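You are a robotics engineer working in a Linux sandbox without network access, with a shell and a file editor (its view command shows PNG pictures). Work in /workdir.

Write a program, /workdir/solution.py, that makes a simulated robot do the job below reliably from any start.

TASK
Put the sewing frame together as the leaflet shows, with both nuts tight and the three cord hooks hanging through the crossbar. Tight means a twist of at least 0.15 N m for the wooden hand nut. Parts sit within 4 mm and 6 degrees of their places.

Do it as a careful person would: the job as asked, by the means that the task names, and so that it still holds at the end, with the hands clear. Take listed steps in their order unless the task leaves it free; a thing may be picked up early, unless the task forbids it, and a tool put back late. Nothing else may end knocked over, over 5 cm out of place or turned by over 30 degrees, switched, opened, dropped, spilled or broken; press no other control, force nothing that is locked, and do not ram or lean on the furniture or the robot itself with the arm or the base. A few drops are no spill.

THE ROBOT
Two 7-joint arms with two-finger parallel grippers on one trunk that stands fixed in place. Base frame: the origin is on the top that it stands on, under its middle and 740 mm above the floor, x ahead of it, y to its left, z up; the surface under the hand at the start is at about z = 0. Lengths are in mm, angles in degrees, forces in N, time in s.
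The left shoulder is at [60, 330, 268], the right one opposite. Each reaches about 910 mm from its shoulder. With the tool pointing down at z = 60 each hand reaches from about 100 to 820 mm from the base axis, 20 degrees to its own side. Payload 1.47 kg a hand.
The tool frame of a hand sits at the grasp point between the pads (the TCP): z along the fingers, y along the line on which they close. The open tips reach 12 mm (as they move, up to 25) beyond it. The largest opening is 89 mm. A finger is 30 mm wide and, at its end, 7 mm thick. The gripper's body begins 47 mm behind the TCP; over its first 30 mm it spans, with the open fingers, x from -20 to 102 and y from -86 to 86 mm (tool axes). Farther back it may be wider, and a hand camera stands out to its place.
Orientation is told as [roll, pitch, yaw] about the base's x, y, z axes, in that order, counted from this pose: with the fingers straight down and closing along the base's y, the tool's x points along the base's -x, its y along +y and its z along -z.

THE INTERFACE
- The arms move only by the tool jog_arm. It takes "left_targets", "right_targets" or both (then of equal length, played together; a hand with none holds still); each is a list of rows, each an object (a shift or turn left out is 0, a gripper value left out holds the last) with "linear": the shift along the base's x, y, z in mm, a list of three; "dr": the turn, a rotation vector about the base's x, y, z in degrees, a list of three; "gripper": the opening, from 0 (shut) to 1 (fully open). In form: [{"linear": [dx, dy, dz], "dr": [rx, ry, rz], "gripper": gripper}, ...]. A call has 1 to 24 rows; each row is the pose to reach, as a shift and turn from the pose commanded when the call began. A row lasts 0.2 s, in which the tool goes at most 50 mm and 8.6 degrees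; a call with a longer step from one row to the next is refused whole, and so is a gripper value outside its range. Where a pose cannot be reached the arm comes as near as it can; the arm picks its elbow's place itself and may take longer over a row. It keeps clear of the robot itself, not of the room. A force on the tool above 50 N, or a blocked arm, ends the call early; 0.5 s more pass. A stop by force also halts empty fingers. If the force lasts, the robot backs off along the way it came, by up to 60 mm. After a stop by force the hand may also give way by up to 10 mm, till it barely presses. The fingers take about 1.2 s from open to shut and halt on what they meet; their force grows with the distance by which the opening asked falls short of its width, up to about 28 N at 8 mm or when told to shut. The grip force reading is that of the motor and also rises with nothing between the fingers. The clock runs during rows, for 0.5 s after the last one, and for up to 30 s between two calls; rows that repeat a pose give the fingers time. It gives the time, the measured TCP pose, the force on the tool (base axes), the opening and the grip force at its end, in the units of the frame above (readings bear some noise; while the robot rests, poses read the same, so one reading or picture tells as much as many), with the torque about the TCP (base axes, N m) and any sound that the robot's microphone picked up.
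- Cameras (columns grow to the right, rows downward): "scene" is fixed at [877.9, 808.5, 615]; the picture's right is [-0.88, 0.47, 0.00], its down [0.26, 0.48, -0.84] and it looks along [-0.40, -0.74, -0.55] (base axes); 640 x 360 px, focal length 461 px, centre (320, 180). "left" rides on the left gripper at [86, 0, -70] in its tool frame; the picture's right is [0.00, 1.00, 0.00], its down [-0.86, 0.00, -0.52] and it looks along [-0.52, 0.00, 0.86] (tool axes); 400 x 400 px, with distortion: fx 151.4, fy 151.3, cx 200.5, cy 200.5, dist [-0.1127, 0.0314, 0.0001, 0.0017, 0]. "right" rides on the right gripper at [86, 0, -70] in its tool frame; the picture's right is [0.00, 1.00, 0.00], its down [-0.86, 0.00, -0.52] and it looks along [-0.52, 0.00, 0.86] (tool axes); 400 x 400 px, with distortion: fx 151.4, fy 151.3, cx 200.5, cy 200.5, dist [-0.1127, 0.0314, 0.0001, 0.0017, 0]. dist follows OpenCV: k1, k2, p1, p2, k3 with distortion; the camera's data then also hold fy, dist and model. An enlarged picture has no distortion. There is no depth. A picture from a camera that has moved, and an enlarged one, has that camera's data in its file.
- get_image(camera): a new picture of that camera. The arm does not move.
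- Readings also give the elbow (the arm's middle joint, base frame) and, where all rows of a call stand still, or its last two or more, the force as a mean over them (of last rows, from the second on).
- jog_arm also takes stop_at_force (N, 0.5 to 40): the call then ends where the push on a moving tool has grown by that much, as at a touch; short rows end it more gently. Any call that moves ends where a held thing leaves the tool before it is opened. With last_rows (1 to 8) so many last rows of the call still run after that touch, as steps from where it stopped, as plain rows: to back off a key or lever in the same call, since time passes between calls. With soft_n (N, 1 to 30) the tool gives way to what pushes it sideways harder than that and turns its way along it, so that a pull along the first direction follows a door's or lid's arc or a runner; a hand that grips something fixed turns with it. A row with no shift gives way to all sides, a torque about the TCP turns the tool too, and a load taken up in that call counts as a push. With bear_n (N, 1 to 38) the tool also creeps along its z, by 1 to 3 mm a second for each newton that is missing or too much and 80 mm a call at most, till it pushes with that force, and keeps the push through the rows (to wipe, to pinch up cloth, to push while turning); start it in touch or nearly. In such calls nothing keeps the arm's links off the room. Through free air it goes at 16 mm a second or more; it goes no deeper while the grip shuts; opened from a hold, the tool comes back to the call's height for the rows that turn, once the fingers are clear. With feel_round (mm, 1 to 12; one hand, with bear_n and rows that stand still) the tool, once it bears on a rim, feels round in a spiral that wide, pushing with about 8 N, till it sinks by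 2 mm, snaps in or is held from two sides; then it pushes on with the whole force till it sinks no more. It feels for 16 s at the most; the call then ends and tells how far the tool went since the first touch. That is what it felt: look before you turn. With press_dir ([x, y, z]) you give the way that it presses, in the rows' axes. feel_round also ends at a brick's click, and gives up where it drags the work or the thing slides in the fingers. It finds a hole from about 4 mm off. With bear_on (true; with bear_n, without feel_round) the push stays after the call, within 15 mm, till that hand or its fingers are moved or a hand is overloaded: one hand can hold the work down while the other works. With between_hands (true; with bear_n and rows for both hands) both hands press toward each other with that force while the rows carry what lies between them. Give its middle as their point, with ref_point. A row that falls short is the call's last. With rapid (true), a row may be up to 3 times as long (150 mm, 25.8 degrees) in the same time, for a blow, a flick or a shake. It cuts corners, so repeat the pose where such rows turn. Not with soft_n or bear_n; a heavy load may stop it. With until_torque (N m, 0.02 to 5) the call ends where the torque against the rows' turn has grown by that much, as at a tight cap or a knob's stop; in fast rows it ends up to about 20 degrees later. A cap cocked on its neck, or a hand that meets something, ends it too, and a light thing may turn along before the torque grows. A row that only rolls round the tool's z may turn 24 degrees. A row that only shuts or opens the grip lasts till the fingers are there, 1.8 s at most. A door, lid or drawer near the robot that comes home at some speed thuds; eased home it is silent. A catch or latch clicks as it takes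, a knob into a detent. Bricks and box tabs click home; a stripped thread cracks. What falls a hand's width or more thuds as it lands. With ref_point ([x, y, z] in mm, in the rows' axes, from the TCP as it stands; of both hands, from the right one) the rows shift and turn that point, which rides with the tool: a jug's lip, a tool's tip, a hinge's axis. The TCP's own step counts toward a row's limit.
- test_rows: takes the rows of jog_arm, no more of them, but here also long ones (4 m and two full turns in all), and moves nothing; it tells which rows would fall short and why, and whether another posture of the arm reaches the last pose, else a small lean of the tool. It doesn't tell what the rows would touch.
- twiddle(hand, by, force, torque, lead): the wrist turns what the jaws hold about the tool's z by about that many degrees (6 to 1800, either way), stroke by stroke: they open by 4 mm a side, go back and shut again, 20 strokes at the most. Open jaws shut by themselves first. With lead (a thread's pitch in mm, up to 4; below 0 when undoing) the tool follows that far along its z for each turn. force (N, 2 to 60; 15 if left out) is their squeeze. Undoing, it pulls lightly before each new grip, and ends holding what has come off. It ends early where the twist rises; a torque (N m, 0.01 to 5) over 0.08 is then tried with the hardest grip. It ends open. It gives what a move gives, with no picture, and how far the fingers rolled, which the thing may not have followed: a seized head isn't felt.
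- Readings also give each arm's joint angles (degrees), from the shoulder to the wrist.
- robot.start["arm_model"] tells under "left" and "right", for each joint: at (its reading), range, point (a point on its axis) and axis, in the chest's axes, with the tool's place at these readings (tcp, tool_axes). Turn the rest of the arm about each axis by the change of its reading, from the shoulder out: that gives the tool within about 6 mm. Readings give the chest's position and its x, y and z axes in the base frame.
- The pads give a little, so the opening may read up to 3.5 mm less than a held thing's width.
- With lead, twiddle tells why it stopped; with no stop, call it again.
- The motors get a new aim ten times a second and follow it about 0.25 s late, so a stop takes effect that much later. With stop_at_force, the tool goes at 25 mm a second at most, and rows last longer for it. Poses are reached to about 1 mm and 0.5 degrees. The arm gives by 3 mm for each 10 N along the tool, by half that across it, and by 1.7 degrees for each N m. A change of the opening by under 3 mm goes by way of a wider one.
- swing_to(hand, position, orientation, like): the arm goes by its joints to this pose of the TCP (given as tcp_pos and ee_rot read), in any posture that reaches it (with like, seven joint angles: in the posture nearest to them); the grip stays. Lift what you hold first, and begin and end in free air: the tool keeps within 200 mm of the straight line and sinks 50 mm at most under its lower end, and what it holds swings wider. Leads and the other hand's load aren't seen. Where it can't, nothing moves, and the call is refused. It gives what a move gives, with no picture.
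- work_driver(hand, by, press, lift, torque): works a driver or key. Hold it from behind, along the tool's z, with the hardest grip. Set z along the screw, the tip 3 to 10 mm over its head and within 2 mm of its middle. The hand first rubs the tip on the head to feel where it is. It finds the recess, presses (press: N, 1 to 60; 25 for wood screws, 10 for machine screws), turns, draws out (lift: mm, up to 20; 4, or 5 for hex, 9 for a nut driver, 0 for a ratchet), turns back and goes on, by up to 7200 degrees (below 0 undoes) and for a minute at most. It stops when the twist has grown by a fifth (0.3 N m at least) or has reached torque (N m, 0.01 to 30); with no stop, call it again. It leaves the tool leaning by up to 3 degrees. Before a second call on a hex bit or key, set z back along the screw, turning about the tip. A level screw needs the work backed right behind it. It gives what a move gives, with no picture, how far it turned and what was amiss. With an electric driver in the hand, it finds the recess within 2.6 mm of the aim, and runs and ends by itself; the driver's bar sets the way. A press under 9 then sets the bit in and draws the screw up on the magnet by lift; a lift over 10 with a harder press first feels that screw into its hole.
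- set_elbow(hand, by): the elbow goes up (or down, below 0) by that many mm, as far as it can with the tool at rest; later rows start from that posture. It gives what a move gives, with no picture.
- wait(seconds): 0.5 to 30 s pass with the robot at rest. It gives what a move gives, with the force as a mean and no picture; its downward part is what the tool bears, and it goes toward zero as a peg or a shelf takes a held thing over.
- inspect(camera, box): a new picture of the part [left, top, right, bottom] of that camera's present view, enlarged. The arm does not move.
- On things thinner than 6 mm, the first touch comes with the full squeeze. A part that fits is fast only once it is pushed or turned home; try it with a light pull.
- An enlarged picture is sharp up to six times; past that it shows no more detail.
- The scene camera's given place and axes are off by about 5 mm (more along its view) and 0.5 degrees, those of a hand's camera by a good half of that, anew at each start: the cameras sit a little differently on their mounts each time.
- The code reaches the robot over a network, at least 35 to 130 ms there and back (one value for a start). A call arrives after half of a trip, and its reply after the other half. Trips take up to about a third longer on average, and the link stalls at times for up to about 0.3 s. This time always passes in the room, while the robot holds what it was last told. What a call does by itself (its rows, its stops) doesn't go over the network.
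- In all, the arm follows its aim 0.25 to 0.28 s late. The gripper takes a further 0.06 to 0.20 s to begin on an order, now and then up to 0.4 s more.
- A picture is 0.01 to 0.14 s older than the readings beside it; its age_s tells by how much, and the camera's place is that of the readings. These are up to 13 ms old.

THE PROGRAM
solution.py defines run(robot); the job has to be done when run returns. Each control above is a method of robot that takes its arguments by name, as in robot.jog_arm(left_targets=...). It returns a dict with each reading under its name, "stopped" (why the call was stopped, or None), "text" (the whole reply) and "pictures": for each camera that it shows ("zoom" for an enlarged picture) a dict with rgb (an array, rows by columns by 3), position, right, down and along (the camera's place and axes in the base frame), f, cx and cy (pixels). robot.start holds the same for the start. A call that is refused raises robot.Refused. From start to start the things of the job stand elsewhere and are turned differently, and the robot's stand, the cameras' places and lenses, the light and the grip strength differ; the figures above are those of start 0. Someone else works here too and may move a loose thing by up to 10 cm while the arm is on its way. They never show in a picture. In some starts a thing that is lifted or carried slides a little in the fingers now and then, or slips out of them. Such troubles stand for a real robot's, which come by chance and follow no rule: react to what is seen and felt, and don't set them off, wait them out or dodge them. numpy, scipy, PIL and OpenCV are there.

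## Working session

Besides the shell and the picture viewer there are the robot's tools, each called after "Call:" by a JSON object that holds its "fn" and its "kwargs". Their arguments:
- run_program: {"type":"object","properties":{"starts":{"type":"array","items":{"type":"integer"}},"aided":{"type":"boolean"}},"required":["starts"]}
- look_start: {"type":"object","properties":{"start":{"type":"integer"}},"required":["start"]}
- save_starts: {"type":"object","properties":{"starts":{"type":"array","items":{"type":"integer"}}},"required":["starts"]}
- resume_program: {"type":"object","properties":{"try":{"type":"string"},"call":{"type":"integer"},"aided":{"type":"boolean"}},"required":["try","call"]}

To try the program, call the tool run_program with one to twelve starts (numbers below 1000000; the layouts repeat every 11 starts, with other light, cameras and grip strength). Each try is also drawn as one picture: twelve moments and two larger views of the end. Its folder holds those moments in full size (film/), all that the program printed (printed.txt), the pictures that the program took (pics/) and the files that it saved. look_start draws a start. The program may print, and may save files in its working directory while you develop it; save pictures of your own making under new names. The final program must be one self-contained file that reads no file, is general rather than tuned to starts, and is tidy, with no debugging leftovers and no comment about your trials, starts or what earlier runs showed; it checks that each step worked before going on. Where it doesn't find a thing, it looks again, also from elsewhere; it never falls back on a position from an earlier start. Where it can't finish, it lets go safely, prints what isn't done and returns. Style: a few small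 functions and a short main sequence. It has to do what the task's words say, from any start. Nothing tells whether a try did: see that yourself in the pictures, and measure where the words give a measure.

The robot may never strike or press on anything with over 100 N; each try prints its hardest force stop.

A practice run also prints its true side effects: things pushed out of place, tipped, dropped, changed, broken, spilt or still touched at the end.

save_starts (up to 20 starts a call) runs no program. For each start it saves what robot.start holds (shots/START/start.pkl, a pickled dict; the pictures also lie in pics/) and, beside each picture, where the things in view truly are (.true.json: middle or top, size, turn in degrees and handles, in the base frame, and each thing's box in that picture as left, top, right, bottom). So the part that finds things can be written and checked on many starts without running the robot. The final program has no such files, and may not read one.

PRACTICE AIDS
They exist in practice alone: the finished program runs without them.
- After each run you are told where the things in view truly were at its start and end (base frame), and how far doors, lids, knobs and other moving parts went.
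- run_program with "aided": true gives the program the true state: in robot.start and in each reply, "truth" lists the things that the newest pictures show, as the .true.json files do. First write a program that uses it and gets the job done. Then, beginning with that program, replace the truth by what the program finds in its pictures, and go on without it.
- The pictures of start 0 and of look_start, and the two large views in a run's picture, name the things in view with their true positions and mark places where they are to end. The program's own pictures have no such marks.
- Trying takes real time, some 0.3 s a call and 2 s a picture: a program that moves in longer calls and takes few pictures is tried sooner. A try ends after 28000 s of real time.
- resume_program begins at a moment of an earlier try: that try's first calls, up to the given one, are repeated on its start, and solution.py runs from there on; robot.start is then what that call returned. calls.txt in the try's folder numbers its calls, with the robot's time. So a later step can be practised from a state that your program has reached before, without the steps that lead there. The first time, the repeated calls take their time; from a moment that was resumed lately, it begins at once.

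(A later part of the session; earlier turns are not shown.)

```bash
cd /workdir/dev; cat p3_job.py
```

```text
# ---------------------------------------------------------------- the bench

@dataclass(eq=False)
class Part:
    kind: Kind
    pose: np.ndarray
    seated: bool = False
    lost: bool = False
    strayed: bool = False       # it has been dropped or moved, and may be turned any way
    home: np.ndarray = None     # where it may be set down again, once it has been picked up
    fetches: int = 0            # how often a hand has set out for it

    def corners(self):
        return box(self.kind.size)

    def filling(self):
        size = np.array(self.kind.size)
        ticks = [np.linspace(low, low + 1, int(length / 15) + 2) for low, length in zip((-0.5, -0.5, 0), size)]
        return np.array(list(product(*ticks))) * size

    def squared(self):
        """The pose that it takes between upright fingers, which roll a tilted strip or bar level."""
        middle, roll = pose(UP * self.kind.size[2] / 2), np.degrees(np.arctan2(self.pose[2, 0], self.pose[2, 2]))
        return self.pose @ middle @ pose(pitch=roll * (self.kind.period == 180)) @ inv(middle)

    def heights(self, points, margin):
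        """The height of its top under each point, or 0."""
        corners = placed(self.pose, self.corners())
        flat = pose(self.pose[:3, 3], yaw_of(self.pose))
        outline, local = placed(inv(flat), corners)[:, :2], placed(inv(flat), points)[..., :2]
        over = np.all((local > outline.min(axis=0) - margin) & (local < outline.max(axis=0) + margin), axis=-1)
        return over * corners[:, 2].max()


COUNTS = {BED: 1, BAR: 1, RACK: 1, STAND: 1, STRIP: 1, COLLAR: 2, NUT: 2}


def detect(view, kind, z, centre, half, guesses=()):
    """Scores and poses of what looks like a kind of part near a point, the surest first."""
    cell = 2.5 if kind is BED else 1.5 if half > 60 else 1.0
    around = rim(rectangle(kind.size[0] + 24, kind.size[1] + 24), BOARD_TOP - z, gap=10)[:, :3]
    turns = np.linspace(-1, 1, 7) * 300 / norm(kind.size[:2]) if kind.period else [0]
    nearby = [pose((x, y, 0), turn) for x, y, turn in product((-cell, 0, cell), (-cell, 0, cell), turns)]
    swept = [T for score, T in sweep(view, kind, z, centre, half, cell) if score > kind.least]
    found = []
    for T in [T for T in [*guesses, *swept] if has_tint(view, kind, T)][:8]:
        T = best_of([view], kind.edges, T @ np.array(nearby), 0.8)
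        T = refine([view], kind.edges, T, (5, 5, 0, 0, 0, 5 if kind.period else 0), (1.5, 0.7, 0.4))
        red, green, _ = view.sample(view.project(placed(T, around))).T
        unseen = 1 - view.shows(placed(T, kind.top[:, :3])).mean()
        if agreement([view], kind.edges, T) > 0.55:
            found.append((match([view], kind.edges, [T], 0.4)[0] + 0.2 * np.mean(green > red) - 0.25 * unseen, T))
    return sorted(found, key=lambda f: -f[0])


class Bench:
    """The two hands and what is known of the things before them."""

    def __init__(self, robot):
        self.hands = [Hand(robot, side) for side in ("left", "right")]
        self.parts, self.active = [], None

    def of(self, kind, seated=None):
        return [p for p in self.parts if kind in (p.kind, p.kind.stands) and seated in (None, p.seated)]

    def other(self, hand):
        return self.hands[hand is self.hands[0]]

    @property
    def bed(self):
        return self.of(BED)[0]

    def lift_needed(self, hand, T, margin, opening=None, ignoring=None):
        """How far a hand at pose T would have to rise to stand above everything near it."""
        points = placed(T, hand.outline(opening))
        tops = [p.heights(points, margin) for p in self.parts if p not in (hand.part, ignoring) and not p.lost]
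        return (np.max([*tops, np.zeros(len(points))], axis=0) - points[:, 2]).max()

    def travel(self, hand, goal):
        """Take a hand to a pose, over everything on the way."""
        self.use(hand)
        start = hand.aim
        step = step_to(start, goal)
        step[5] += 360 * round((180 + wrapped(yaw_of(goal) - 180) - hand.yaw() - step[5]) / 360)
        count = int(max(norm(step[:2]) / 25, abs(step[5]) / 7)) + 1
        way = [nudged(start, step * i / count) for i in range(count)] + [goal]
        if count > 1:
            gap = 35 if hand.part else 15
            floor = 50 + gap - min(placed(T, hand.outline())[:, 2].min() - T[2, 3] for T in (start, goal))
            z = np.array([max(T[2, 3] + max(self.lift_needed(hand, T, 20) + gap, 0), floor) for T in way])
            apart = abs(np.subtract.outer(range(count + 1), range(count + 1)))
            way = [raised(T, top - T[2, 3]) for T, top in zip(way, (z - 20 * np.maximum(apart - 1, 0)).max(axis=1))]
        hand.go(*way, goal, pace=35)

    def hover(self, hand, goal):
        """Take a hand to a pose to look from: higher if it must stay clear, nearer if the arm is too short."""
        x, y, z = goal[:3, 3]
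        for point in np.linspace((max(x, 350), y, z), (420, 330 * hand.sign, z), 30):
            T = pose(point - goal[:3, 3]) @ goal
            T = raised(T, max(self.lift_needed(hand, T, 15) + 12, 0))
            if hand.reach(T[:3, 3]) < ARM_SPAN - 10:
                break
        self.travel(hand, T)

    def use(self, hand):
        """Only one hand at a time is over the work."""
        if self.active is not hand:
            self.park()
            self.active = hand

    def park(self):
        hand = self.active
        if hand:
            self.travel(hand, tool_pose((390, 400 * hand.sign, 340), 180))
            hand.swing(hand.pose()[:3, 3])
            self.active = None

    def get_ready(self):
        for hand in self.hands:
            hand.rise(360)
        for hand in sorted(self.hands, key=lambda h: -h.sign * h.aim[1, 3]):
            hand.swing((420, 330 * hand.sign, 360))

    def is_vacant(self, part, T):
        """Whether a part could stand at pose T, on the open bench and without being inside another."""
        spine = placed(T, [(0, y * part.kind.size[1], 0) for y in (-0.3, 0, 0.3)])
        others = [p for p in self.parts if p is not part and not p.lost and all(h.part is not p for h in self.hands)
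                  and p.kind.holds is not (part.kind.stands or part.kind)]
        free = part.seated or part.kind is BED or all((p.heights(spine, 5) < spine[:, 2] + 10).all() for p in others)
        return free and (T[0, 3] > NEAREST or not part.kind.stands)

    def survey(self):
        """Find every part, looking from further places while some are missing."""
        for x, y, z in [(420, 330, 360), (470, 190, 340), (400, 230, 330), (500, 400, 300)]:
            views = []
            for hand in self.hands:
                hand.go(tool_pose((x, y * hand.sign, z), 180))
                for centre in [(450, hand.sign * 110, 20), (450, hand.sign * 370, 20)]:
                    view = hand.look(placed(pose(centre), box((340, 400, 0))), 0)
                    views.append((hand, view, centre))
            for kind in COUNTS:
                self.enlist(kind, views)
            missing = [kind.name for kind, count in COUNTS.items() if len(self.of(kind)) < count]
            if not missing:
                return
        raise Trouble("not found: " + ", ".join(missing))

    def enlist(self, kind, views):
        """Enter the parts of a kind that the views show and that enlarged pictures bear out."""
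        count = COUNTS[kind]
        if len(self.of(kind)) == count:
            return
        found = [(*f, hand) for hand, view, centre in views for f in detect(view, kind, kind.rest, centre, 250)]
        for _, T, hand in sorted(found, key=lambda f: -f[0])[:2 * count + 4]:
            part = Part(kind, T)
            if len(self.of(kind)) < count and self.is_vacant(part, T) and self.sight(hand, part, 20):
                base = pose(part.pose[:3, 3], wrapped(yaw_of(part.pose), 180))
                contents = [Part(kind.holds, base @ pose((0, y, kind.holds.rest - kind.rest))) for y in kind.holes]
                if sum(self.sight(hand, content, 10) for content in contents) >= len(contents) / 2:
                    self.parts += [part, *contents]

    def look(self, hand, part, points, margin):
        """An enlarged picture of points on a part, with what is known to stand in the way."""
        view = hand.look(points, margin)
        for holder in self.hands:
            if holder.part:
                holder.part.pose = holder.pose() @ holder.grasp
        view.solids = [solid for each in self.hands for solid in each.solids()]
        view.solids += [(p.pose, core) for p in self.parts if p is not part and not p.lost for core in p.kind.solid]
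        view.own = part.kind.solid if part.kind.hidden and not part.lost else []
        for other in self.parts:
            if part.lost and not other.lost and max(part.kind.size) > 100:
                view.blot(other.kind.edges, other.pose)
        return view

    def sight(self, hand, part, within):
        """Look for a part near where it was; tells whether it was seen, and notes its pose."""
        kind, T = part.kind, part.pose
        view = self.look(hand, part, placed(T, part.corners()), within + 5)
        found = detect(view, kind, T[2, 3], T[:3, 3], within + norm(kind.size[:2]) / 2 + 8, [T])
        best = found[0][0] if found and kind is BED else 0      # a shifted bed still half fits its old place
        found = [F for score, F in found if score > max(kind.sure, best - 0.1)
                 and norm(F[:2, 3] - T[:2, 3]) < 1.5 * within and self.is_vacant(part, F)]
        if not found:
            return False
        F = found[0] @ pose(yaw=kind.period * round(wrapped(yaw_of(T) - yaw_of(found[0])) / kind.period)
                            if kind.period else yaw_of(T) - yaw_of(found[0]))
        self.note(part, F)
        return True

    def note(self, part, T):
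        """Enter a part's new pose; what is built on the bed goes along with it."""
        for other in self.parts:
            if part.kind is BED and other.seated:
                other.pose = T @ inv(part.pose) @ other.pose
        part.pose, part.lost = T, False

    def locate(self, hand, part, yaw=180.0, height=70.0):
        """Measure a part's pose from above it, searching for it if it is not where it was."""
        for _ in range(3):
            if not part.lost:
                self.hover(hand, tool_pose(placed(part.pose, UP * (part.kind.size[2] + height)), yaw))
                if self.sight(hand, part, 15):
                    return
            self.search(hand, part)
        raise Trouble(f"the {part.kind.name} cannot be made out")

    def guesses(self, view, part, centre, half):
        """How a lost part may stand or lie on the table, the board or the bed, the likeliest first."""
        standing, found = part.kind.stands or part.kind, []
        for kind in [standing, *[kind for kind in LYING if kind.stands is standing]]:
            for z in [kind.rest] if kind is BED else {kind.rest, 0, BOARD_TOP, BOARD_TOP + BED_TOP}:
                found += [(score, Part(kind, T)) for score, T in detect(view, kind, z, centre, half)
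                          if self.is_vacant(Part(kind, T), T) and (z < BED_TOP or self.bed.heights(T[:3, 3], 40))]
        return [guess for _, guess in sorted(found, key=lambda f: -f[0])]

    def search(self, hand, part):
        """Find a part that was moved or dropped, looking from further places if need be."""
        last, part.lost = part.pose[:2, 3], True
        area = box((384, 384, 0) if part.kind is BED else (240, 240, 0))
        for aside in [(0, 0), (60, -70), (-30, 70), (0, -220), (0, 220)]:
            centre, tried = np.r_[last + aside, BOARD_TOP], []
            self.hover(hand, tool_pose(centre + UP * 270, 180))
            view = self.look(hand, part, area + centre, 40)
            for guess in self.guesses(view, part, centre, 200):
                if len(tried) < 4 and all(norm(guess.pose[:2, 3] - spot) > 25 for spot in tried):
                    tried.append(guess.pose[:2, 3])
                    hand = min(self.hands, key=lambda h: h.reach(guess.pose[:3, 3]) - 100 * (h is self.active))
                    if self.pin_down(hand, part, guess):
                        return
        raise Trouble(f"the {part.kind.name} is nowhere to be seen")

    def pin_down(self, hand, part, guess):
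        """Look at a guess closely from three sides; tells whether the lost part is there, and notes how it rests."""
        views, middle = [], placed(guess.pose, UP * guess.kind.size[2])
        for yaw in (110, 180, 250):
            self.hover(hand, tool_pose(middle + UP * 110, yaw))
            views.append(self.look(hand, part, placed(guess.pose, guess.corners()), 30))
        others = self.guesses(views[1], part, middle, max(guess.kind.size[:2]) / 2 + 30)
        fits = [fit for each in [guess, *others[:5]] for fit in self.fits(views, each.kind, each.pose)]
        if fits:
            (_, part.kind, T), part.strayed = max(fits, key=lambda fit: fit[0]), True
            self.note(part, T)
        return bool(fits)

    def fits(self, views, kind, guess):
        """Scores and poses near a guess that the views bear out; a level one is preferred."""
        level = refine(views, kind.edges, guess, (5, 5, 0, 0, 0, 5 if kind.period else 0))
        for bonus, T in [(1, level)] if kind is BED else [(0.04, level), (0, settle(views, kind, guess))]:
            score = match(views, kind.edges, [T], 0.4)[0] + bonus
            plausible = T[2, 2] > 0.7 and any(has_tint(view, kind, T) for view in views) and has_ends(views, kind, T)
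            if plausible and score > max(kind.sure, 0.4) and self.is_vacant(Part(kind, T), T):
                yield score, kind, T

    def calibrate(self, hand):
        """Find the camera's error on its mount from views of the bed taken from three sides."""
        for _ in range(3):
            self.locate(hand, self.bed, height=170)
            views, row = [], placed(self.bed.pose, (ROW_X, 0, BED_TOP))
            for yaw, height in [(90, 150), (180, 80), (270, 150), (180, 260)]:
                self.hover(hand, tool_pose(row + UP * height, yaw))
                views.append(hand.look(placed(self.bed.pose, self.bed.corners())))
                hand.carriers.append(inv(hand.reading()) @ views[-1].told)
            T = fit_mount(views, hand.mount, fit_mount(views, hand.mount, self.bed.pose))
            if min(agreement([view], BED.top, T) for view in views) > 0.8:
                self.bed.pose = T
                return
            hand.mount[:] = 0
        raise Trouble(f"the {hand.side} camera could not be calibrated")


def fit_mount(views, mount, bed):
    """Set `mount` so that all views agree on one pose of the bed, and give that pose."""
    def errors(values):
        mount[:] = values[:6]
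        T = nudged(bed, np.r_[values[6:8], 0, 0, 0, values[8]])
        spin = views[0].told[2, :3] @ mount[3:]     # views from one spot cannot tell this from a turn of the bed
        doubts = np.r_[mount / [4, 4, 4, 0.5, 0.5, 0.5], 200 * spin]
< truncated lines 281-472 >
...s."""
    edges, pads = np.vstack([kind.edges, *kind.hidden]), tool @ pose((0, 0, 18))
    held = inv(pads) @ tool @ grasp
    degree = np.degrees(1 / norm(placed(held, box(kind.size)), axis=1).max())       # moves the far end by 1 mm
    leans = product(np.arange(-12, 12.1, 0.75), (-1.5, 0, 1.5)) if kind.hidden else [(0, 0)]
    poses = [pads @ pose(pitch=a * degree, roll=b * degree) @ pose((x, 0, z)) @ held
             for (a, b), x, z in product(leans, (-1.5, 0, 1.5), slides)]
    fits = []
    for T in (tool @ grasp, best_of(views, edges, poses, 0.7)):
        slid = abs((inv(tool) @ T)[2, 3] - grasp[2, 3]) > 1.5
        spread = (1, 0.5, float(slid), 0.15, 1.7 * degree if kind.hidden else 0.3, 0.3 if kind.period else 0)
        T = refine(views, edges, T, spread, (1.2, 0.7, 0.4), tool)
        fits.append((match(views, edges, [T], 0.4)[0] - 0.05 * slid, T))
    return max(fits, key=lambda fit: fit[0])[1]


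def swivelled(views, tool, T):
    """An upright's pose T, turned about its axis if its tenon plainly shows a turn."""
    edges = np.vstack([POST.edges, *POST.hidden])
    fits = [refine(views, edges, T @ pose(yaw=turn), (1, 0.5, 0, 0.3, 1, 3), (1.0, 0.5, 0.4), tool)
            for turn in range(-42, 46, 6)]
    return max([T, *fits], key=lambda F: match(views, edges[edges[:, 2] < 17], [F], 0.25)[0] - 0.1 * (F is not T))


def measure_grasp(bench, hand, slides):
    """See how the held part sits in the fingers."""
    part, T = hand.part, hand.pose() @ hand.grasp
    views = [bench.look(hand, part, placed(T, points), 18) for points in part.kind.details or [part.corners()]]
    if part.kind is HOOK and part.strayed:
        hand.grasp = hand.grasp @ pose(yaw=wire_turn(views[0], T))
    part.pose = fit_held(views, part.kind, hand.pose(), hand.grasp, slides)
    if part.kind is POST:
        part.pose = swivelled(views, hand.pose(), part.pose)
    before, hand.grasp = hand.grasp, inv(hand.pose()) @ part.pose
    if part.kind is HOOK:       # the head's distance shows poorly, but it is known not to shift across the pads
        gripped, seen = [placed(grasp, UP * (HOOK_DROP + HOOK_LENGTH) / 2) for grasp in (before, hand.grasp)]
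        ray = seen - hand.carrier()[:3, 3]
        hand.grasp = pose(ray * (gripped - seen)[0] / ray[0]) @ hand.grasp


# ---------------------------------------------------------------- putting in place

@dataclass
class Place:
    kind: Kind
    y: float                # along the bed's row of holes
    z: float                # of the part's underside, over the bed's underside
    depth: float            # how far the part goes down once it has entered
    part: Part = None       # what has been put there ...
    seat: np.ndarray = None     # ... and the pose at which it is to sit
    done: bool = False


POST_FOOT = BED_TOP - TENON
COLLAR_SEAT = POST_FOOT + SHOULDER
BAR_SEAT = COLLAR_SEAT + COLLAR_HEIGHT
NUT_SEAT = BAR_SEAT + BAR_HEIGHT
POST_TOP = POST_FOOT + POST_LENGTH
THREAD = 9.5            # a nut meets the thread this far above its seat
SNUG_TORQUE = 0.32      # N m: twice what the leaflet asks, yet less than would turn the bed


def leaflet_steps():
    pair = (POST_Y, -POST_Y)
    return [Place(STRIP, 0, BED_TOP - GROOVE_DEPTH, GROOVE_DEPTH),
            *[Place(POST, y, POST_FOOT, TENON) for y in pair],
            *[Place(COLLAR, y, COLLAR_SEAT, POST_TOP - COLLAR_SEAT) for y in pair],
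            Place(BAR, 0, BAR_SEAT, POST_TOP - BAR_SEAT),
            *[Place(NUT, y, NUT_SEAT, POST_TOP - NUT_SEAT) for y in pair[::-1]],
            *[Place(HOOK, y, NUT_SEAT - HOOK_DROP, HOOK_DROP) for y in (-SLOT_Y, 0, SLOT_Y)]]


def planned(bench, place):
    return bench.bed.pose @ pose((ROW_X, place.y, place.z))


def held_at(hand, T):
    """The hand's pose that has the held part at pose T, or at a turn of it that is as good."""
    kind = hand.part.kind
    period = {POST: 90, HOOK: 360, COLLAR: 30}.get(kind, kind.period)
    poses = [T @ pose(yaw=turn) @ inv(hand.grasp) for turn in np.arange(0, 360, period)]
    return min(poses, key=lambda P: abs(wrapped(yaw_of(P) - 180)) + 0.2 * abs(wrapped(yaw_of(P) - yaw_of(hand.aim))))


def height_over(hand, goal):
    """How far the highest corner of the held part's underside is above its goal."""
    return placed(hand.pose() @ hand.grasp, hand.part.corners()[::2])[:, 2].max() - goal[2, 3]


def hold_over(bench, hand, spot):
    """Hold the part at a point of the bed's frame, and see from there, or else from higher up, where the bed is."""
    bench.hover(hand, held_at(hand, bench.bed.pose @ pose(spot)))
    if not bench.sight(hand, bench.bed, 8):
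        bench.locate(hand, bench.bed, 180, 200)
        bench.hover(hand, held_at(hand, bench.bed.pose @ pose(spot)))


def feel_slide(bench, hand, place):
    """Touch the bed with the held part, to feel how far it has slid along the fingers."""
    spot = np.array([-15, 0.8 * place.y, BED_TOP])
    hold_over(bench, hand, spot + UP * 40)
    if not hand.press(-UP * 70, 4, 4):
        raise Trouble("the bed cannot be felt")
    slide = height_over(hand, bench.bed.pose @ pose(spot)) - 0.2
    if abs(slide) > 1.5:
        hand.grasp = pose(UP * slide) @ hand.grasp
    hand.press(UP * 20, 15, 4)


def post_tip(bench, hand, y):
    """Where the tip of a seated upright is; it leans a little in its hole."""
    upright = bench.bed.pose @ pose((ROW_X, y, POST_FOOT))
    post = min(bench.of(POST), key=lambda p: norm(p.pose[:3, 3] - upright[:3, 3]))
    view = bench.look(hand, post, placed(upright, [UP * SHOULDER, UP * POST_LENGTH]), 16)
    leans = [upright @ pose(pitch=a, roll=b) for a, b in product(np.linspace(-1.2, 1.2, 13), repeat=2)]
    T = refine([view], POST_TIP, best_of([view], POST_TIP, leans, 0.4), (0, 0, 0, 1, 1, 0), (0.8, 0.5, 0.4))
    return placed(T if agreement([view], POST_TIP, T) > 0.5 else upright, UP * POST_LENGTH)


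def measure_place(bench, hand, place):
    """Bring the held part near its place, long parts over the plain board, and measure both afresh."""
    kind, bar, felt = place.kind, bench.of(BAR)[0], place.kind in (STRIP, POST)
    if felt:
        feel_slide(bench, hand, place)
    if kind is HOOK:        # it is carried low and round the frame, not over it
        bench.hover(hand, tool_pose((OPEN_X, hand.aim[1, 3], 160), yaw_of(hand.aim)))
    x, z = {STRIP: (62, 25), POST: (66, 20), BAR: (60, 25), HOOK: (78, 30)}.get(kind, (0, 45))
    hold_over(bench, hand, (ROW_X + x, place.y, place.z + place.depth + z))
    measure_grasp(bench, hand, [0] if felt else np.arange(-8, 10.1))
    goal = planned(bench, place)
    if kind in (COLLAR, NUT):
        goal[:2, 3] = post_tip(bench, hand, place.y)[:2]
    if kind is HOOK and bench.sight(hand, bar, 8):      # the crossbar has a little play on the uprights
        slot = placed(bar.pose, (0, place.y * np.sign(bar.pose[:3, 1] @ goal[:3, 1]), 0))
        goal = pose((*slot[:2], goal[2, 3]), yaw_of(goal) + wrapped(yaw_of(bar.pose) - yaw_of(goal), 180))
    return goal


def sink(hand, goal, depth):
    """Press the held part down, harder once it has entered; tells whether it came to rest on its goal."""
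    if hand.press(-UP * 9, 4, 1.2) and height_over(hand, goal) > depth - 1.5:
        return False
    for force in (5, 8, 11):
        if not hand.press(-UP * (height_over(hand, goal) + 12), force, 2.5):
            return False
        if height_over(hand, goal) < 1.5:
            break
    return height_over(hand, goal) < {STRIP: 2, NUT: 4}.get(hand.part.kind, 9)      # it may slide in the fingers


def insert(bench, hand, goal, depth):
    """Lower the held part, which enters `depth` above its goal, aiming a little aside after each miss."""
    bench.travel(hand, held_at(hand, raised(goal, depth + 16)))
    hand.steer(hand.grasp[:3, 3], goal[:3, 3] + UP * (depth + 16), 1.0)
    if hand.press(-UP * 12, 5, 3):
        return False
    for aside in [(0, 0), (0, 0), *polygon(1.3, 6)[[3, 0, 2, 5, 4, 1]], *polygon(2.25, 12)[1::2]]:
        hand.steer(hand.grasp[:3, 3], goal[:3, 3] + (*aside, depth + 4), 0.5)
        if sink(hand, goal, depth):
            return True
        hand.press(UP * (depth + 4 - height_over(hand, goal)), 15, 4)
    return False


def fetch(bench, place):
    """Pick up a part for a place: a dropped one before any other, unless it keeps giving trouble."""
    goal = planned(bench, place)
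    part = min(bench.of(place.kind, seated=False),
               key=lambda p: (p.fetches > 3, p.home is None, norm(p.pose[:2, 3] - goal[:2, 3])))
    part.fetches += 1
    if part.lost:
        bench.search(choose_hand(bench, part, goal), part)
    pick(bench, choose_hand(bench, part, goal), part)


def put(bench, place):
    """Fetch a part for a place, unless one is in hand, and put it there."""
    if not bench.active.part:
        fetch(bench, place)
    if bench.active.part.kind.stands:
        hand_over(bench, bench.active)
    hand, part = bench.active, bench.active.part
    place.seat, short = measure_place(bench, hand, place), THREAD * (place.kind is NUT)
    try:
        if not insert(bench, hand, raised(place.seat, short), place.depth - short):
            raise Trouble(f"the {place.kind.name} does not go into its place")
        hand.let_go()
    finally:
        if not hand.part:       # a part that slips out here may well fall into its place
            place.part, part.pose, part.seated, part.lost = part, raised(place.seat, short), True, False


def put_back(bench, hand):
    """Set the held part down again."""
    part, sunk = hand.part, GRIPS[hand.part.kind].sunk
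    if not (sunk and insert(bench, hand, part.home, sunk)):
        bench.travel(hand, held_at(hand, raised(part.home, sunk + 25)))
        hand.press(-UP * 90, 5)
    hand.let_go()
    part.pose = part.home
    hand.shift(UP * 55)


def turn_back(hand, point, yaw):
    """With open fingers, stand upright at a point over the nut and turn by whole flats to near this yaw."""
    hand.aim, now = hand.pose(), hand.yaw()
    hand.go(*[tool_pose(point, turn) for turn in np.linspace(now, yaw + wrapped(now - yaw, 60), 4)])


def snug(hand):
    """Turn the nut on slowly, so that the loose bed stays put; tells whether the twist came up."""
    hand.set_fingers(0)
    rows = [{"dr": [0, 0, -0.75 * (i + 1)]} for i in range(24)]
    tight = False
    for _ in range(2):
        growth = max(SNUG_TORQUE - hand["torque"][2], 0.05)
        tight = tight or "torque" in str(hand.call("jog_arm", **{f"{hand.side}_targets": rows}, until_torque=growth))
    hand.let_go()
    return tight


def tighten(hand, place):
    """Run the nut down its thread, half a turn at a time, until it drags; then twist it; tells if it is tight."""
    height = place.part.pose[2, 3] - place.seat[2, 3]
    for stroke in range(24):
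        point = placed(place.seat, UP * (GRIPS[NUT].height + max(height - stroke * PITCH / 2, 0)))
        turn_back(hand, point, 255)
        if hand.call("twiddle", hand=hand.side, by=180, lead=PITCH, torque=0.05):
            turn_back(hand, point, 200)
            if snug(hand):
                turn_back(hand, point, 180)
                return True
    return False


def seen_at(bench, hand, place):
    """The pose of a part that was put in its place, where it may have stuck on the way; None if it is gone."""
    kind, seat = place.kind, place.seat
    views = [bench.look(hand, place.part, placed(seat, place.part.corners()), 20)]
    turns = np.arange(0, 60, 4) if kind is NUT else [0]
    slopes = np.degrees([-2, 0, 2]) / kind.size[1] if kind in (STRIP, BAR) else [0]     # with one end right down
    fits = []
    for doubt, heights in [(0, [0]), (0.1, np.arange(3, place.depth + 3))]:
        T = best_of(views, kind.edges, [seat @ pose(UP * z, turn, roll=slope * z)
                                        for z, turn, slope in product(heights, turns, slopes)])
        T = refine(views, kind.edges, T, (2, 2, 0.3, 1, 1, 3 if kind.period else 0))
        fits.append((match(views, kind.edges, [T], 0.4)[0] - doubt, T))
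    score, T = max(fits, key=lambda fit: fit[0])
    return T if score > {STRIP: 0.66, HOOK: 0.6}.get(kind, 0.37) else None      # the empty groove looks like the strip


def is_home(bench, hand, place):
    """Whether a part sits right down in its place, seen from other sides if need be. Only a nut may stand higher."""
    part = place.part
    hand.rise(place.seat[2, 3] + GRIPS[place.kind].height + 55)
    for yaw in (180, 215, 145) if part.kind in (STRIP, BAR) else (None, 215, 145):      # a slope shows from the side
        if yaw:
            bench.hover(hand, tool_pose(placed(place.seat, (30, 0, part.kind.size[2] + 70)), yaw))
        T = seen_at(bench, hand, place)
        if T is not None and T[2, 3] - place.seat[2, 3] < 2.5:
            part.pose = place.seat
            return True
    part.pose, part.lost = (place.seat, True) if T is None else (T, False)
    if part.lost or part.kind is not NUT:
        part.seated, place.part = False, None
        raise Trouble(f"the {part.kind.name} does not sit in its place")
    return False


def assemble(bench, place):
    """One step of the leaflet, from where an earlier attempt has left it."""
    if not place.part:
        put(bench, place)
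    elif place.kind is NUT:
        is_home(bench, bench.active, place)
        turn = 60 * round((180 - yaw_of(place.part.pose)) / 60)
        bench.active.set_fingers(GRIPS[NUT].width + 18)
        bench.travel(bench.active, place.part.pose @ GRIPS[NUT].pose(0, turn))
    tight = place.kind is not NUT or tighten(bench.active, place)
    place.done = is_home(bench, bench.active, place) and tight
    if not place.done:
        raise Trouble("the hand nut does not draw tight")


def carry_out(bench, place):
    """Do a step, trying again after a mishap; a fresh grip comes late for a part that needs its holder."""
    for attempt in range(7):
        hand = bench.active
        try:
            if attempt:
                hand.rise(min(hand.aim[2, 3] + 30, 300))
            if hand.part and attempt in ((4,) if GRIPS[hand.part.kind].sunk else (2, 4, 6)):
                put_back(bench, hand)
            return assemble(bench, place)
        except Trouble as trouble:
            print(f"Trying again: {trouble}.")
    raise Trouble(f"the {place.kind.name} could not be put in its place")


def withdraw(bench):
    """Set down whatever is still held and take the hand off the work."""
    with suppress(Trouble):
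        if bench.active and bench.active.part:
            put_back(bench, bench.active)
    with suppress(Trouble):
        bench.park()


def run(robot):
    bench, places = Bench(robot), leaflet_steps()
    try:
        bench.get_ready()
        bench.survey()
        for hand in bench.hands[::-1]:
            bench.calibrate(hand)
        for place in places:
            carry_out(bench, place)
    except Trouble as trouble:
        print(f"Giving up: {trouble}. Not done:", ", ".join(place.kind.name for place in places if not place.done))
    withdraw(bench)
```

```bash
cd /workdir/dev; sed -n 275,480p p3_job.py
```

```text
    """Set `mount` so that all views agree on one pose of the bed, and give that pose."""
    def errors(values):
        mount[:] = values[:6]
        T = nudged(bed, np.r_[values[6:8], 0, 0, 0, values[8]])
        spin = views[0].told[2, :3] @ mount[3:]     # views from one spot cannot tell this from a turn of the bed
        doubts = np.r_[mount / [4, 4, 4, 0.5, 0.5, 0.5], 200 * spin]
        return np.concatenate([misses(view, T, t) for view, t in zip(views, traces)] + [doubts])

    shifts = [pose((x, y, 0)) @ bed for x, y in product(np.arange(-15, 16, 1.5), repeat=2)]
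    starts = [refine([view], BED.top, best_of([view], BED.top, shifts), (9, 9, 9, 1, 1, 2)) for view in views]
    traces = [trace(view, BED.top, T, 0.6) for view, T in zip(views, starts)]
    values = optimize.least_squares(errors, np.r_[mount, 0, 0, 0], loss="soft_l1", f_scale=0.3).x
    errors(values)
    return nudged(bed, np.r_[values[6:8], 0, 0, 0, values[8]])


# ---------------------------------------------------------------- picking up

@dataclass
class Grip:
    height: float           # of the tool's origin over the part's underside
    width: float
    turns: tuple            # of the hand against the part
    shifts: tuple = (0,)    # along the part, where its middle is crowded
    sunk: float = 0.0       # how deep the part sits in its holder
    lean: float = 0.0

    def pose(self, shift, turn):
        """The hand's pose in the part's frame."""
        return pose((0, shift, 0), roll=self.lean) @ tool_pose(UP * self.height, turn)


GRIPS = {STRIP: Grip(36, 12, (90, 270), (0, -25, 25, -48, 48)),
         POST: Grip(190, 12, (195, 165, 225, 135, 15), sunk=TENON),
         COLLAR: Grip(26.5, 36, (180, 150, 210, 120, 240, 90, 270)),
         BAR: Grip(25, 26, (90, 270), (0, -25, 25)),
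         NUT: Grip(28, 34, (0, 60, 120, 180, 240, 300)),
         HOOK: Grip(76, 20, (101, 259), sunk=HOOK_DROP),
         LYING_STRIP: Grip(27, 22, (90, 270), (-60, 60)),
         LYING_BAR: Grip(34, 14, (90, 270), (-45, 45)),
         LYING_POST: Grip(27, 19, (90, 270), (-10, -35, 10)),
         **{kind: Grip(28, 4.5, (90, 270), (1.7,), lean=9) for kind in LYING_HOOKS}}
MEETING = (450, 0, 380)     # where one hand passes a part to the other
OPEN_X = 535.0              # the board lies open this far out, beyond the bed


def choose_hand(bench, part, goal):
    """The hand nearer to a part, unless only the other can also reach its place."""
    def strain(hand):
        placer = bench.other(hand) if part.kind.stands else hand
        here, there = hand.reach(placed(part.pose, UP * (part.kind.size[2] + 70))), placer.reach((*goal[:2, 3], 300))
        return 20 * max(here - ARM_SPAN, there - ARM_SPAN, 0) + here + placer.reach(goal[:3, 3]) / 2
    return min(bench.hands, key=strain)


def ranked_grips(bench, hand, part):
    """Poses of the hand against a part and openings to come down with, those with the most room first."""
    grip, base = GRIPS[part.kind], part.squared()

    def cost(choice):
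        on_part, opening = choice
        T = base @ on_part
        crowding = sum(bench.lift_needed(hand, T, margin, opening, part) > 0 for margin in (1, 3, 6, 10, 16))
        twist = abs(wrapped(yaw_of(T) - 180 - 5 * hand.sign))
        return 100 * crowding + twist + 10 * max(twist - 125, 0) + 3 * abs(on_part[1, 3]) - 15 * opening
    choices = [(grip.pose(shift, turn), grip.width + spare)
               for shift, turn, spare in product(grip.shifts, grip.turns, (18, 10))]
    leeway = 25 if grip.sunk else 8      # the hand's outline and the parts' boxes are generous
    return sorted([c for c in choices if bench.lift_needed(hand, base @ c[0], 2, c[1], part) < leeway], key=cost)


def ways_out(bench, hand, part):
    """Shifts for a crowded part: first those that push nothing, and then those that leave the most room to grip."""
    points, grip = placed(part.pose, part.filling()), GRIPS[part.kind]
    grips = [part.squared() @ grip.pose(shift, turn) for shift, turn in product(grip.shifts, grip.turns)]
    others = [p for p in bench.parts if p is not part and not p.lost]

    def cost(by):
        inside = [sum((p.heights(points + by * share, -2) > points[:, 2] + 2).mean() for p in others)
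                  for share in (0, 0.5, 1)]
        crowding = min(sum(bench.lift_needed(hand, pose(by) @ T, margin, grip.width + 18, part) > 0
                           for margin in (2, 10, 25)) for T in grips)
        along, far = abs(by @ part.pose[:3, 1]) > 20, abs(points[:, 0].mean() + by[0] - OPEN_X)
        return max(inside) > inside[0] + 0.05, crowding, along and part.kind is not COLLAR, far
    return sorted(placed(pose(yaw=yaw_of(part.pose)), np.c_[polygon(45, 8), np.zeros(8)]), key=cost)


def drag_clear(bench, hand, part):
    """Draw a part that has fallen too close to others into the open, with the shut fingertips pressed on it."""
    top = placed(part.pose, part.corners())[:, 2].max()
    spots = placed(part.pose, np.outer((1, 0, -0.7), np.mean(part.kind.probes, axis=0)))     # a hook's head comes first
    poses = [pose((x, y, top), side, lean) @ tool_pose(UP * TIP, yaw - side) for x, y, _ in spots
             for lean in (0, 20, 35) for side in (0, 45, -45, 90, -90, 180) for yaw in (180, 90, 270)]
    free = [T for T in poses if bench.lift_needed(hand, T, 2, 0, part) < 0]
    plans = ((way, T) for way in ways_out(bench, hand, part)[:3] for T in free
             if bench.lift_needed(hand, pose(way) @ T, 2, 0, part) < 0)
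    way, T = next(plans, (None, None))
    if T is None:
        raise Trouble(f"there is no room to grip the {part.kind.name}")
    hand.set_fingers(0)
    bench.travel(hand, raised(T, 40))
    if hand.press(-UP * 65, 3, 3):
        hand.follow([pose(way) @ hand.aim], 4, bear_n=5, press_dir=[0, 0, -1], stop_at_force=9)
    hand.rise(280)
    hand.set_fingers(50)
    part.pose, part.lost = pose(way) @ part.pose, True


def close_on(hand, part, T, width):
    """Feel the way to pose T and shut the fingers on a part of this width; tells whether it is held."""
    opening = hand["width"]
    if hand.press(T[:3, 3] - hand.pose()[:3, 3], 6, 4):
        return False
    hand.steer((0, 0, 0), T[:3, 3], 0.6)
    hand.set_fingers(0)
    if abs(hand["width"] - width) > 3.5:
        hand.set_fingers(opening)
        return False
    hand.part, hand.hold_width = part, hand["width"]
    hand.grasp = inv(hand.pose()) @ part.pose
    hand.grasp[1, 3] = (inv(T) @ part.pose)[1, 3]
    return True


def pick(bench, hand, part):
    """Grip a part from above, with another grip if the first one fails."""
    failures = 0
    for _ in range(5):
        choices = [] if part.lost else ranked_grips(bench, hand, part)
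        bench.locate(hand, part, yaw_of(part.pose @ choices[0][0]) if choices else 180)
        choices = ranked_grips(bench, hand, part)[:4]
        if not choices or (part.kind in LYING_HOOKS and part.pose[2, 2] < 0.997):   # a hook propped on its bend
            drag_clear(bench, hand, part)
            continue
        on_part, opening = choices[failures % len(choices)]
        before, T = part.pose, part.squared() @ on_part
        over = placed(before, part.corners())[:, 2].max() + TIP - T[2, 3]
        hand.set_fingers(opening)
        bench.travel(hand, raised(T, max(over, bench.lift_needed(hand, T, 3, opening, part)) + 4))
        if bench.sight(hand, part, 10) and norm(step_to(before, part.pose)) < 4:
            part.pose = part.squared()
            if close_on(hand, part, part.pose @ on_part, GRIPS[part.kind].width):
                part.home = part.pose
                return draw_out(hand)
            failures += 1
            hand.shift(UP * 50)
    part.lost = True
    raise Trouble(f"the {part.kind.name} could not be gripped")


def draw_out(hand):
    """Lift the held part out of its stand or rack, easing it free where it catches."""
    start, sunk = hand.aim, GRIPS[hand.part.kind].sunk
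    for aside in [(0, 0), (0, 0), (1, 0), (-1, 0), (0, 2), (0, -2)]:
        if not sunk or not hand.press(start[:3, 3] + (*aside, sunk + 7) - hand.aim[:3, 3], 8, 3):
            return
        hand.press(np.r_[start[:2, 3] - hand.aim[:2, 3], -3], 8)
    hand.press(start[:3, 3] - hand.aim[:3, 3], 8)
    hand.let_go()
    raise Trouble("the part is caught in its holder")


def plan_meeting(giver, taker):
    """The giver's yaw, the standing frame of its lying part in that part's own, and the taker's grip on it."""
    kind, plans = giver.part.kind, []
    grip = GRIPS[kind.stands]
    for yaw, spin, shift, turn in product((90, 180, 270), range(0, 360, kind.period), grip.shifts[:3], grip.turns):
        frame, on_part = pose(yaw=spin) @ kind.frame, grip.pose(shift, turn)
        off = step_to(taker.slanted(MEETING, 180), giver.slanted(MEETING, yaw) @ giver.grasp @ frame @ on_part)
        plans.append((norm(off[3:]) - abs(off[0]) / 10, (yaw, frame, on_part)))
    return min(plans, key=lambda plan: plan[0])[1]


def hand_over(bench, giver):
    """Stand up a part that was picked up on its side: the other hand takes it, in the air, by its top."""
    part, taker = giver.part, bench.other(giver)
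    yaw, frame, on_part = plan_meeting(giver, taker)
    width, back = GRIPS[part.kind.stands].width, pose(-UP * 70)
    taker.set_fingers(max(30, width + 12))
    bench.travel(giver, tool_pose(MEETING, yaw))
    giver.go(giver.slanted(MEETING, yaw))
    try:
        taker.go(giver.pose() @ giver.grasp @ frame @ on_part @ back)
        corners = placed(giver.pose() @ giver.grasp, part.corners())
        views = [bench.look(hand, part, corners, 20) for hand in (taker, giver)]
        part.pose = refine(views, part.kind.edges, part.pose, (2, 2, 2, 1.5, 1.5, 1.5)) @ frame
        taker.go(part.pose @ on_part @ back)
        if not close_on(taker, part, part.pose @ on_part, width):
            raise Trouble(f"the {part.kind.name} could not be taken over")
        part.kind, part.home, bench.active = part.kind.stands, bench.bed.pose @ pose((-45, 0, BED_TOP)), taker
        giver.let_go()
    finally:
        for hand in (bench.other(bench.active), bench.active):
            hand.go(hand.aim @ back, tool_pose((420, 330 * hand.sign, 450), 180))


def fit_held(views, kind, tool, grasp, slides):
    """The pose of a held part. It may have slid along the fingers or tipped between the pads."""
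    edges, pads = np.vstack([kind.edges, *kind.hidden]), tool @ pose((0, 0, 18))
    held = inv(pads) @ tool @ grasp
    degree = np.degrees(1 / norm(placed(held, box(kind.size)), axis=1).max())       # moves the far end by 1 mm
    leans = product(np.arange(-12, 12.1, 0.75), (-1.5, 0, 1.5)) if kind.hidden else [(0, 0)]
    poses = [pads @ pose(pitch=a * degree, roll=b * degree) @ pose((x, 0, z)) @ held
             for (a, b), x, z in product(leans, (-1.5, 0, 1.5), slides)]
    fits = []
    for T in (tool @ grasp, best_of(views, edges, poses, 0.7)):
```

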